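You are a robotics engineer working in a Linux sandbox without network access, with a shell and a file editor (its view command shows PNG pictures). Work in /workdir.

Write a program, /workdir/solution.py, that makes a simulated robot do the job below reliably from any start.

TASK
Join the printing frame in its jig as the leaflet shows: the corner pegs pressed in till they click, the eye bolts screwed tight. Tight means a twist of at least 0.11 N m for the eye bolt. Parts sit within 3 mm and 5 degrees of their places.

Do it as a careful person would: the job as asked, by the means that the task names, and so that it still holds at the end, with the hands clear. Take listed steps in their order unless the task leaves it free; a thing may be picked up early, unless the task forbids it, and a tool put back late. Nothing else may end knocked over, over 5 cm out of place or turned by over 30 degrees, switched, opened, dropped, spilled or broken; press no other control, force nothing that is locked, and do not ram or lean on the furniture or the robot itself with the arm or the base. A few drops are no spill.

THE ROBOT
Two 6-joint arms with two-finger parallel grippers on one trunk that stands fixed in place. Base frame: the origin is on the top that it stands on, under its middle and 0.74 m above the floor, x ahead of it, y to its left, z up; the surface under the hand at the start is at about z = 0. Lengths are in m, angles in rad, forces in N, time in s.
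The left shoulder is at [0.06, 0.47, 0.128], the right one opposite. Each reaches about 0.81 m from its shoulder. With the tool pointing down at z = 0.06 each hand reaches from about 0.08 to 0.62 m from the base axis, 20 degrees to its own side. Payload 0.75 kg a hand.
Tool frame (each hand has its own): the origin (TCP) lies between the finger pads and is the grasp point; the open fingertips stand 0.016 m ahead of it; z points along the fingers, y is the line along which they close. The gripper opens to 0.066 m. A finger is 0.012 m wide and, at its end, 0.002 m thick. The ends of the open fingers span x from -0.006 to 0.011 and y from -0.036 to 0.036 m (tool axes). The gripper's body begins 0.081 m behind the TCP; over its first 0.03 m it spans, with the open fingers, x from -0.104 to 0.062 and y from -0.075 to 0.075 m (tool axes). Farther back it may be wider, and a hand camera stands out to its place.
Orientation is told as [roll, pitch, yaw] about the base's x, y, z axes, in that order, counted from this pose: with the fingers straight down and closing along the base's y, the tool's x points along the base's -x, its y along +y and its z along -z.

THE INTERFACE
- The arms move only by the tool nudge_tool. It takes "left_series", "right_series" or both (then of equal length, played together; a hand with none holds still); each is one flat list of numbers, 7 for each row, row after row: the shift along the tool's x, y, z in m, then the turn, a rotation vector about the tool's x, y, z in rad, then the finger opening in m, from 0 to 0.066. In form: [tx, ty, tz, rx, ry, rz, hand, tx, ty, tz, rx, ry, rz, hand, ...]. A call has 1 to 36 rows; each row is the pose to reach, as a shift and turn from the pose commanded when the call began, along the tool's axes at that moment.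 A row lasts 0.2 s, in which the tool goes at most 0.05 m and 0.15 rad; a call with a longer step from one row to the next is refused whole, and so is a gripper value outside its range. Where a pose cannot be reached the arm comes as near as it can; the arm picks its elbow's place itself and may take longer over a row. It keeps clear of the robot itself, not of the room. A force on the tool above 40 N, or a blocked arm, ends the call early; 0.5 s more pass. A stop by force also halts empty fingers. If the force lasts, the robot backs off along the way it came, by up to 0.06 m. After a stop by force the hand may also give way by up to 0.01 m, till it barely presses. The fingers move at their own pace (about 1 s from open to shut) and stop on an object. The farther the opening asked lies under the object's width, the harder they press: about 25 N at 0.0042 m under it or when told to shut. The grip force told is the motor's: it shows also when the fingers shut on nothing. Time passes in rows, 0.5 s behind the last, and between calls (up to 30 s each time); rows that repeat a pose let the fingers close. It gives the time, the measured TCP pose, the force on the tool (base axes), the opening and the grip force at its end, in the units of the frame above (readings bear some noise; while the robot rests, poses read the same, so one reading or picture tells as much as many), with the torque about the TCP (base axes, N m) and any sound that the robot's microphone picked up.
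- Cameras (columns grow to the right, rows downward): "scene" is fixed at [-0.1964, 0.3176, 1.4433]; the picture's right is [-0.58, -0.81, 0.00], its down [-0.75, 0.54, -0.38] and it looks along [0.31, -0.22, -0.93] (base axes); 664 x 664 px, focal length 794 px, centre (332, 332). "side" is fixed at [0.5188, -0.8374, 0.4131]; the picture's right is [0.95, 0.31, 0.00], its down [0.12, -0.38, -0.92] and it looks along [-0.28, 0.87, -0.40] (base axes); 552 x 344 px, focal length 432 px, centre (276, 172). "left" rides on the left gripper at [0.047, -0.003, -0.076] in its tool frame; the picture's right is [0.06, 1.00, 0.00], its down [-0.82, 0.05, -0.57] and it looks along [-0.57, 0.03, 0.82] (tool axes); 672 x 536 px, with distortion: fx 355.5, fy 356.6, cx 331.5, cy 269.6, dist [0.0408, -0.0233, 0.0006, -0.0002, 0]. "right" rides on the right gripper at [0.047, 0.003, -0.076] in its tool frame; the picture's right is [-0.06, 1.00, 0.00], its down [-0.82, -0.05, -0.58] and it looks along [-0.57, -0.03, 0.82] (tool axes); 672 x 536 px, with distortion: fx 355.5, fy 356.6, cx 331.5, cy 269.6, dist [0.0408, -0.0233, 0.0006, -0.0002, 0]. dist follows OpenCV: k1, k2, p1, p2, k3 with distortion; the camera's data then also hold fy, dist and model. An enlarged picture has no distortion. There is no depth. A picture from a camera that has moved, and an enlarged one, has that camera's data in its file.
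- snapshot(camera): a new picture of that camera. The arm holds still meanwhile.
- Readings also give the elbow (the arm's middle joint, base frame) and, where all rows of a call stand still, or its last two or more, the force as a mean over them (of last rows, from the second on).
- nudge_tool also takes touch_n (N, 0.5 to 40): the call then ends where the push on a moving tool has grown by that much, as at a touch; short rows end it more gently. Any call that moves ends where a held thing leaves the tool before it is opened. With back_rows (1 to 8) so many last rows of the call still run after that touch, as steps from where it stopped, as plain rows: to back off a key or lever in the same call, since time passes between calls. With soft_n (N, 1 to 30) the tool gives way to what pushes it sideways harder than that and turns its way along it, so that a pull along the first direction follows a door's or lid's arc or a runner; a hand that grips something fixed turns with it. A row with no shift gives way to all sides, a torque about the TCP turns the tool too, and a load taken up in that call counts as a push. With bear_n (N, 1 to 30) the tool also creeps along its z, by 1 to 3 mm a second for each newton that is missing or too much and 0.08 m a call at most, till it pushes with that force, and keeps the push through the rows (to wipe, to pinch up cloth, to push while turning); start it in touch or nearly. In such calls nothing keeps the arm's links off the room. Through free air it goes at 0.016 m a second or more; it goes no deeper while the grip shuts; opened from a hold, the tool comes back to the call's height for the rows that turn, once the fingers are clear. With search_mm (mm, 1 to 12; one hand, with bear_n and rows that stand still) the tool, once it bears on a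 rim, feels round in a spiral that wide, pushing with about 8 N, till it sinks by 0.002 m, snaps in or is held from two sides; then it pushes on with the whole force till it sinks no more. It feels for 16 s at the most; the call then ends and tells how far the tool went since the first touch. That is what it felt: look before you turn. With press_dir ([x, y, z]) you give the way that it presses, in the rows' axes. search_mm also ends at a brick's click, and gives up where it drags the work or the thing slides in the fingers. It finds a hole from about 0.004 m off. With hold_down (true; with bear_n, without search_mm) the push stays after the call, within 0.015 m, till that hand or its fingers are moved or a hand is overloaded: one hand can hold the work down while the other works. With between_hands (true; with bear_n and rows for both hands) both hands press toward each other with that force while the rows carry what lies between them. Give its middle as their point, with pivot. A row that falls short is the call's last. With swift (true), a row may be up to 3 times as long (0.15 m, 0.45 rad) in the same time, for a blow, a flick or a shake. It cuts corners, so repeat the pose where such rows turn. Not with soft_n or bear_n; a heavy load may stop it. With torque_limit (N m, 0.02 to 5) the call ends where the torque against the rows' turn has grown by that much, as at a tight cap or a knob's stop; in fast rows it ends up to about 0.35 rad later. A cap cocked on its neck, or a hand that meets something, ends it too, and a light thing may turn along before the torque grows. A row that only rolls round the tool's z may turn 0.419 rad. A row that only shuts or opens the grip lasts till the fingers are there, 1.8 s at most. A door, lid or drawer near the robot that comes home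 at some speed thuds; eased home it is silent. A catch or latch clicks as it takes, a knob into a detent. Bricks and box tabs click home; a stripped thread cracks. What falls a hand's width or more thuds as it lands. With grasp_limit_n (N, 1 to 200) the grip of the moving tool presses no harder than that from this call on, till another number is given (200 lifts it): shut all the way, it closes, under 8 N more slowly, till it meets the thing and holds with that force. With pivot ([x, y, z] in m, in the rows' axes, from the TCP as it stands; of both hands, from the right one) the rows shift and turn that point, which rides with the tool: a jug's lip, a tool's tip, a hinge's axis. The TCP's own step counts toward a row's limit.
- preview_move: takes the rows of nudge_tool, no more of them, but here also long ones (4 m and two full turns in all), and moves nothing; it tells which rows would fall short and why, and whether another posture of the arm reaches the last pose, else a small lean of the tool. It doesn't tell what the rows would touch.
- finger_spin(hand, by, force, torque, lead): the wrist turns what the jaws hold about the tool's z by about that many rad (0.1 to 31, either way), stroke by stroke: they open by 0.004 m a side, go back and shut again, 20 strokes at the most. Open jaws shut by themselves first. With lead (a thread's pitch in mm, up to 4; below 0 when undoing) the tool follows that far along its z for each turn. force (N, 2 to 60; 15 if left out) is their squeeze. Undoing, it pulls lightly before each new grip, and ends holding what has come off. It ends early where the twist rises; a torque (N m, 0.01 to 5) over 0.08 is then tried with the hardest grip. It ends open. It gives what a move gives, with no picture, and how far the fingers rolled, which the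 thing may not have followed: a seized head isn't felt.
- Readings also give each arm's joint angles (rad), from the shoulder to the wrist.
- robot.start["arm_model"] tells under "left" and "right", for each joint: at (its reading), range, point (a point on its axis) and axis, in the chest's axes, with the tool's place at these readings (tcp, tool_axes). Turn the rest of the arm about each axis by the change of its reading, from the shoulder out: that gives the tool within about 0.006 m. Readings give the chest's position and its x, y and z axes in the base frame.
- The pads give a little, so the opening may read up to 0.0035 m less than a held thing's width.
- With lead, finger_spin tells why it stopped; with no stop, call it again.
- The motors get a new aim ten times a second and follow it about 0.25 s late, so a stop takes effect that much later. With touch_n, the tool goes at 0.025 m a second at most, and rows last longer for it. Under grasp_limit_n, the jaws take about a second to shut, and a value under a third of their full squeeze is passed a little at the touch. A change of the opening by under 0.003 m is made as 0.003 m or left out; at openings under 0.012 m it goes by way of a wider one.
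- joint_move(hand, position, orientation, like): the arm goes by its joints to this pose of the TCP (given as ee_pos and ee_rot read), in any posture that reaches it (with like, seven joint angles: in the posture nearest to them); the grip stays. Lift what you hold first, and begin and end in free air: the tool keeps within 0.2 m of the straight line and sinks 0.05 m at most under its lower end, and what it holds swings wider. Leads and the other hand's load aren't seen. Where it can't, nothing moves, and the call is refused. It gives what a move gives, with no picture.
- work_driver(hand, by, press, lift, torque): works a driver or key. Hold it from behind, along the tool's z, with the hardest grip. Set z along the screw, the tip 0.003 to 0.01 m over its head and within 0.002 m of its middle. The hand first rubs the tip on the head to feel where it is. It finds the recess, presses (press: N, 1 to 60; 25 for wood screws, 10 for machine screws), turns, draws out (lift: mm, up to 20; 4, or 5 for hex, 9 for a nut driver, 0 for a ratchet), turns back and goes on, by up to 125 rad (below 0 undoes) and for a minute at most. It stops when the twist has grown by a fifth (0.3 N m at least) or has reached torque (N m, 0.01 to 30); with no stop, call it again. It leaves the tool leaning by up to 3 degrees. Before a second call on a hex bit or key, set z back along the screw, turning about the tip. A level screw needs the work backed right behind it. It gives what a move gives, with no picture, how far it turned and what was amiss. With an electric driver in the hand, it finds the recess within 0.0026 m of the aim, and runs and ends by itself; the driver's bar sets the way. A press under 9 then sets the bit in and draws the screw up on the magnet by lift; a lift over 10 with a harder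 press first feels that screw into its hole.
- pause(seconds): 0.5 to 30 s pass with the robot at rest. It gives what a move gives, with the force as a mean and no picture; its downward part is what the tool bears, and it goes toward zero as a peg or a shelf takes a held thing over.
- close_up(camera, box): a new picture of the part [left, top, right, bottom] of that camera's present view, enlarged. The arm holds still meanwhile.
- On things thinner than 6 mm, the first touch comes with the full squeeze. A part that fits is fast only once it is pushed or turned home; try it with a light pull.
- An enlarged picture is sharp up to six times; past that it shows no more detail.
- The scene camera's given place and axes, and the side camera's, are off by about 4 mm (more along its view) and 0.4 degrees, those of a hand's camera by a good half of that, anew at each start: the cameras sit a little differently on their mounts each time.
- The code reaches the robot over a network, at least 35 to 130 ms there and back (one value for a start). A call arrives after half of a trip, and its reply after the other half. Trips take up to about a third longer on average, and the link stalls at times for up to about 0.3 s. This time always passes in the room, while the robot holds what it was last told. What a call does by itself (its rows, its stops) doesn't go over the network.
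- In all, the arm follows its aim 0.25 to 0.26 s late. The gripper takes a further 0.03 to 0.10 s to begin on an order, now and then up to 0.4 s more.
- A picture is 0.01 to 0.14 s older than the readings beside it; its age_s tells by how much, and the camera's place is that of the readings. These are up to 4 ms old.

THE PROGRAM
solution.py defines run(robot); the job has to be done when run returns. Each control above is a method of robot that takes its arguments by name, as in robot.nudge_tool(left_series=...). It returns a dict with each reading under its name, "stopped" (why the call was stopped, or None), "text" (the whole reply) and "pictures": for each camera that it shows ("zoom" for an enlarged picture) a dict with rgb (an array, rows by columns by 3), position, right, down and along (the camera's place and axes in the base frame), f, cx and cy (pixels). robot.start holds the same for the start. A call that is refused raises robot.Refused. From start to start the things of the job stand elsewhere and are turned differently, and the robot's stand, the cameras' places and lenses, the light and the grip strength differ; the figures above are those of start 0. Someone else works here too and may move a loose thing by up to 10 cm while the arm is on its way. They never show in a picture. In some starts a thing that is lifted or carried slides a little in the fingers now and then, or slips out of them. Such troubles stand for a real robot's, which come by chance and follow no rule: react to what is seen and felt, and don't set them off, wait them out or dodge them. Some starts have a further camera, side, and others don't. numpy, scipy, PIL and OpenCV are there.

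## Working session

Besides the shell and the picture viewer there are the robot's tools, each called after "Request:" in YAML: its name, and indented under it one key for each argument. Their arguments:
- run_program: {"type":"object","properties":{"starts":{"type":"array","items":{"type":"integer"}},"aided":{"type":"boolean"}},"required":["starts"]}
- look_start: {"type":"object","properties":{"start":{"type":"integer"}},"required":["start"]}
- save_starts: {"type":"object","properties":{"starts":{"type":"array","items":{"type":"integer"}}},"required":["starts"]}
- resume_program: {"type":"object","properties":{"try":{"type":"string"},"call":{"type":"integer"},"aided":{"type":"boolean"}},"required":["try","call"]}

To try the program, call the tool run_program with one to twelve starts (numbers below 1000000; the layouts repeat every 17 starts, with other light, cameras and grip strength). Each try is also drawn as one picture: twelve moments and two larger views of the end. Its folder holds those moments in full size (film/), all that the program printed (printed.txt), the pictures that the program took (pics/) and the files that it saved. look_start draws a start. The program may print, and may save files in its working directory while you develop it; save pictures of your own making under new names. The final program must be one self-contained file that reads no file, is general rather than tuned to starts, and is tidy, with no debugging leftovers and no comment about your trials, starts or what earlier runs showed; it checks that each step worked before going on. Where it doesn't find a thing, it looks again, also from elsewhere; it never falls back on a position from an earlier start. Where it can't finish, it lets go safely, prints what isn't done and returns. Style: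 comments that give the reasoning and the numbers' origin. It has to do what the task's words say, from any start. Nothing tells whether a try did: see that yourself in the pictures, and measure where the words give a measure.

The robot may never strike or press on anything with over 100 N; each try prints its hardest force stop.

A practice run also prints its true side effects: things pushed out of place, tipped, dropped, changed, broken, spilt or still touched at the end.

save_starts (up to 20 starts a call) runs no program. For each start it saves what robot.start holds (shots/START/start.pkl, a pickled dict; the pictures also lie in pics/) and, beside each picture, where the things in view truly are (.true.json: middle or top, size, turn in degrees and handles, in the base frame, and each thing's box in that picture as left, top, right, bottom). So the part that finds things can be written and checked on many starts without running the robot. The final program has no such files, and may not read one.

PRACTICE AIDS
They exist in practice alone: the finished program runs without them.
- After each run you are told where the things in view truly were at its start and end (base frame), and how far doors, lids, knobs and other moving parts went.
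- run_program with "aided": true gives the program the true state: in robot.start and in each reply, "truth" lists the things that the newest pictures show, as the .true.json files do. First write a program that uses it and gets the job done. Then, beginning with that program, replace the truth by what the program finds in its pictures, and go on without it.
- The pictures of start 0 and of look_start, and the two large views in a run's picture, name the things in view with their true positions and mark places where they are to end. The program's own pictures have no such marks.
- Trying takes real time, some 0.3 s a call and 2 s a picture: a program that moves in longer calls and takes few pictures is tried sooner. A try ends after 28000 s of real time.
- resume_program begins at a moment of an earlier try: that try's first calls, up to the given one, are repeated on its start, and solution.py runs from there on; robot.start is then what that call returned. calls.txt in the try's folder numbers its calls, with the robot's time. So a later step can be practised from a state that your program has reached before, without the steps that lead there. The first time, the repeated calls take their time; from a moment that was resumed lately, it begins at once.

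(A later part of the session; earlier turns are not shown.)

View /workdir/runs/061_start446/film.png

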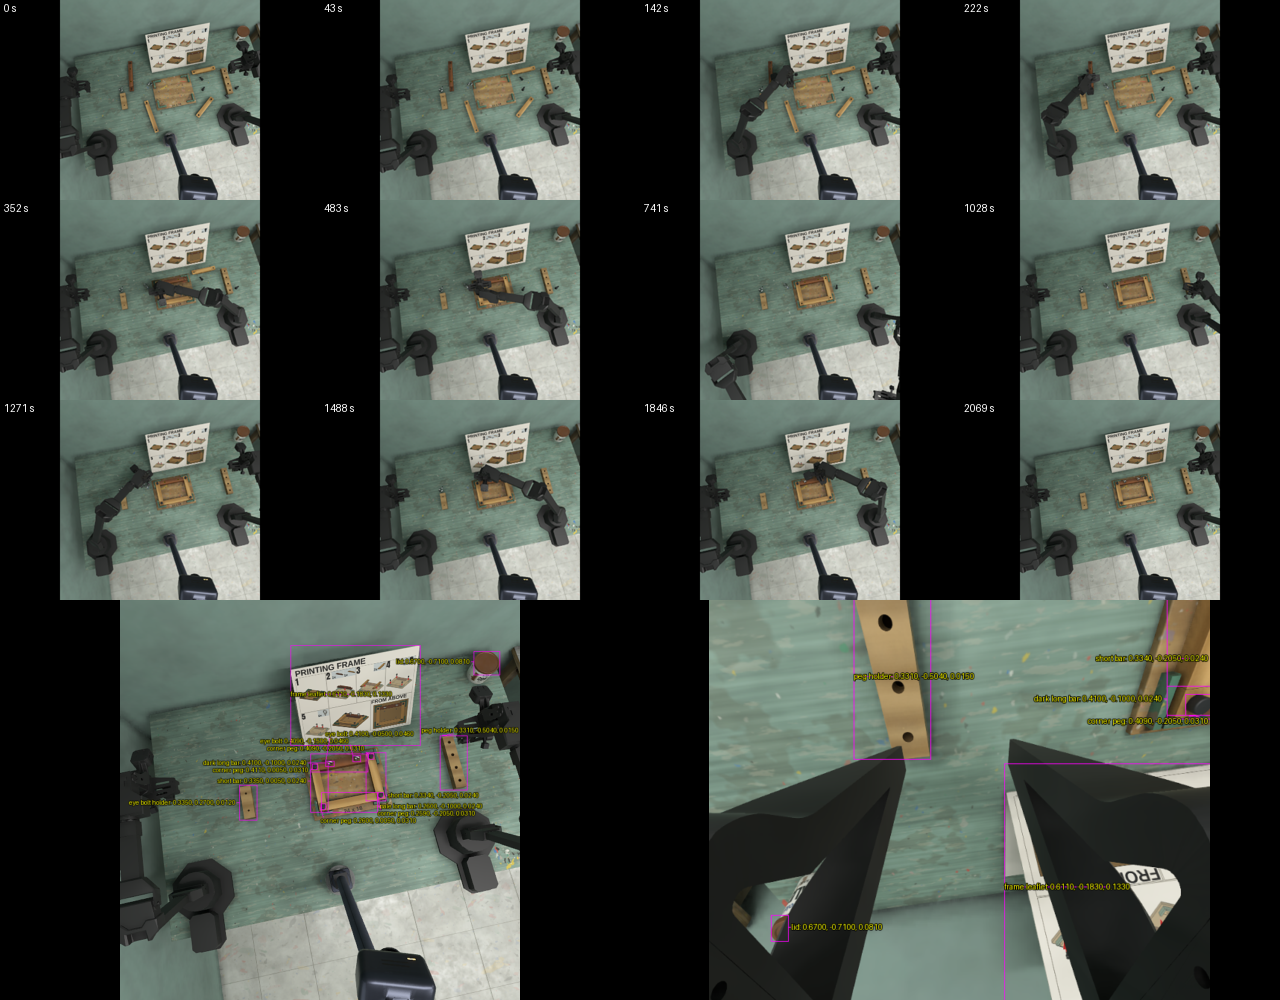

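```bash
cd /workdir; cmp solution.py data/solution_v16.py && cmp solution.py runs/061_start446/solution.py && echo "same file as ran"; grep -nE "open\(|pickle|truth|/workdir|spy" solution.py; grep -n "^import\|^from" solution.py; cat runs/061_*/printed.txt | sort | uniq -c
```

```text
same file as ran
12:import collections
13:import contextlib
14:import copy
15:import functools
16:import itertools
17:import re
19:import cv2
20:import numpy as np
21:from scipy import ndimage
22:from scipy.optimize import linprog
23:from scipy.spatial.transform import Rotation
      2 Setback: a bolt has slipped from the fingers.
      2 Setback: a dark bar has slipped from the fingers.
      4 Setback: a peg had to be drawn into the open.
      2 Setback: a peg has slipped from the fingers.
      2 Setback: a peg has tipped in the fingers.
      1 Setback: a short bar has slipped from the fingers.
      1 Setback: a short bar won't go into the jig.
      1 Setback: the fingers missed a bolt.
      1 Setback: the fingers missed a peg.
      1 Setback: the left arm refuses a move: it found no way there; nothing moved.
      1 Setback: the right short bar has come to lie beside its place.
     12 The frame is joined.
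```

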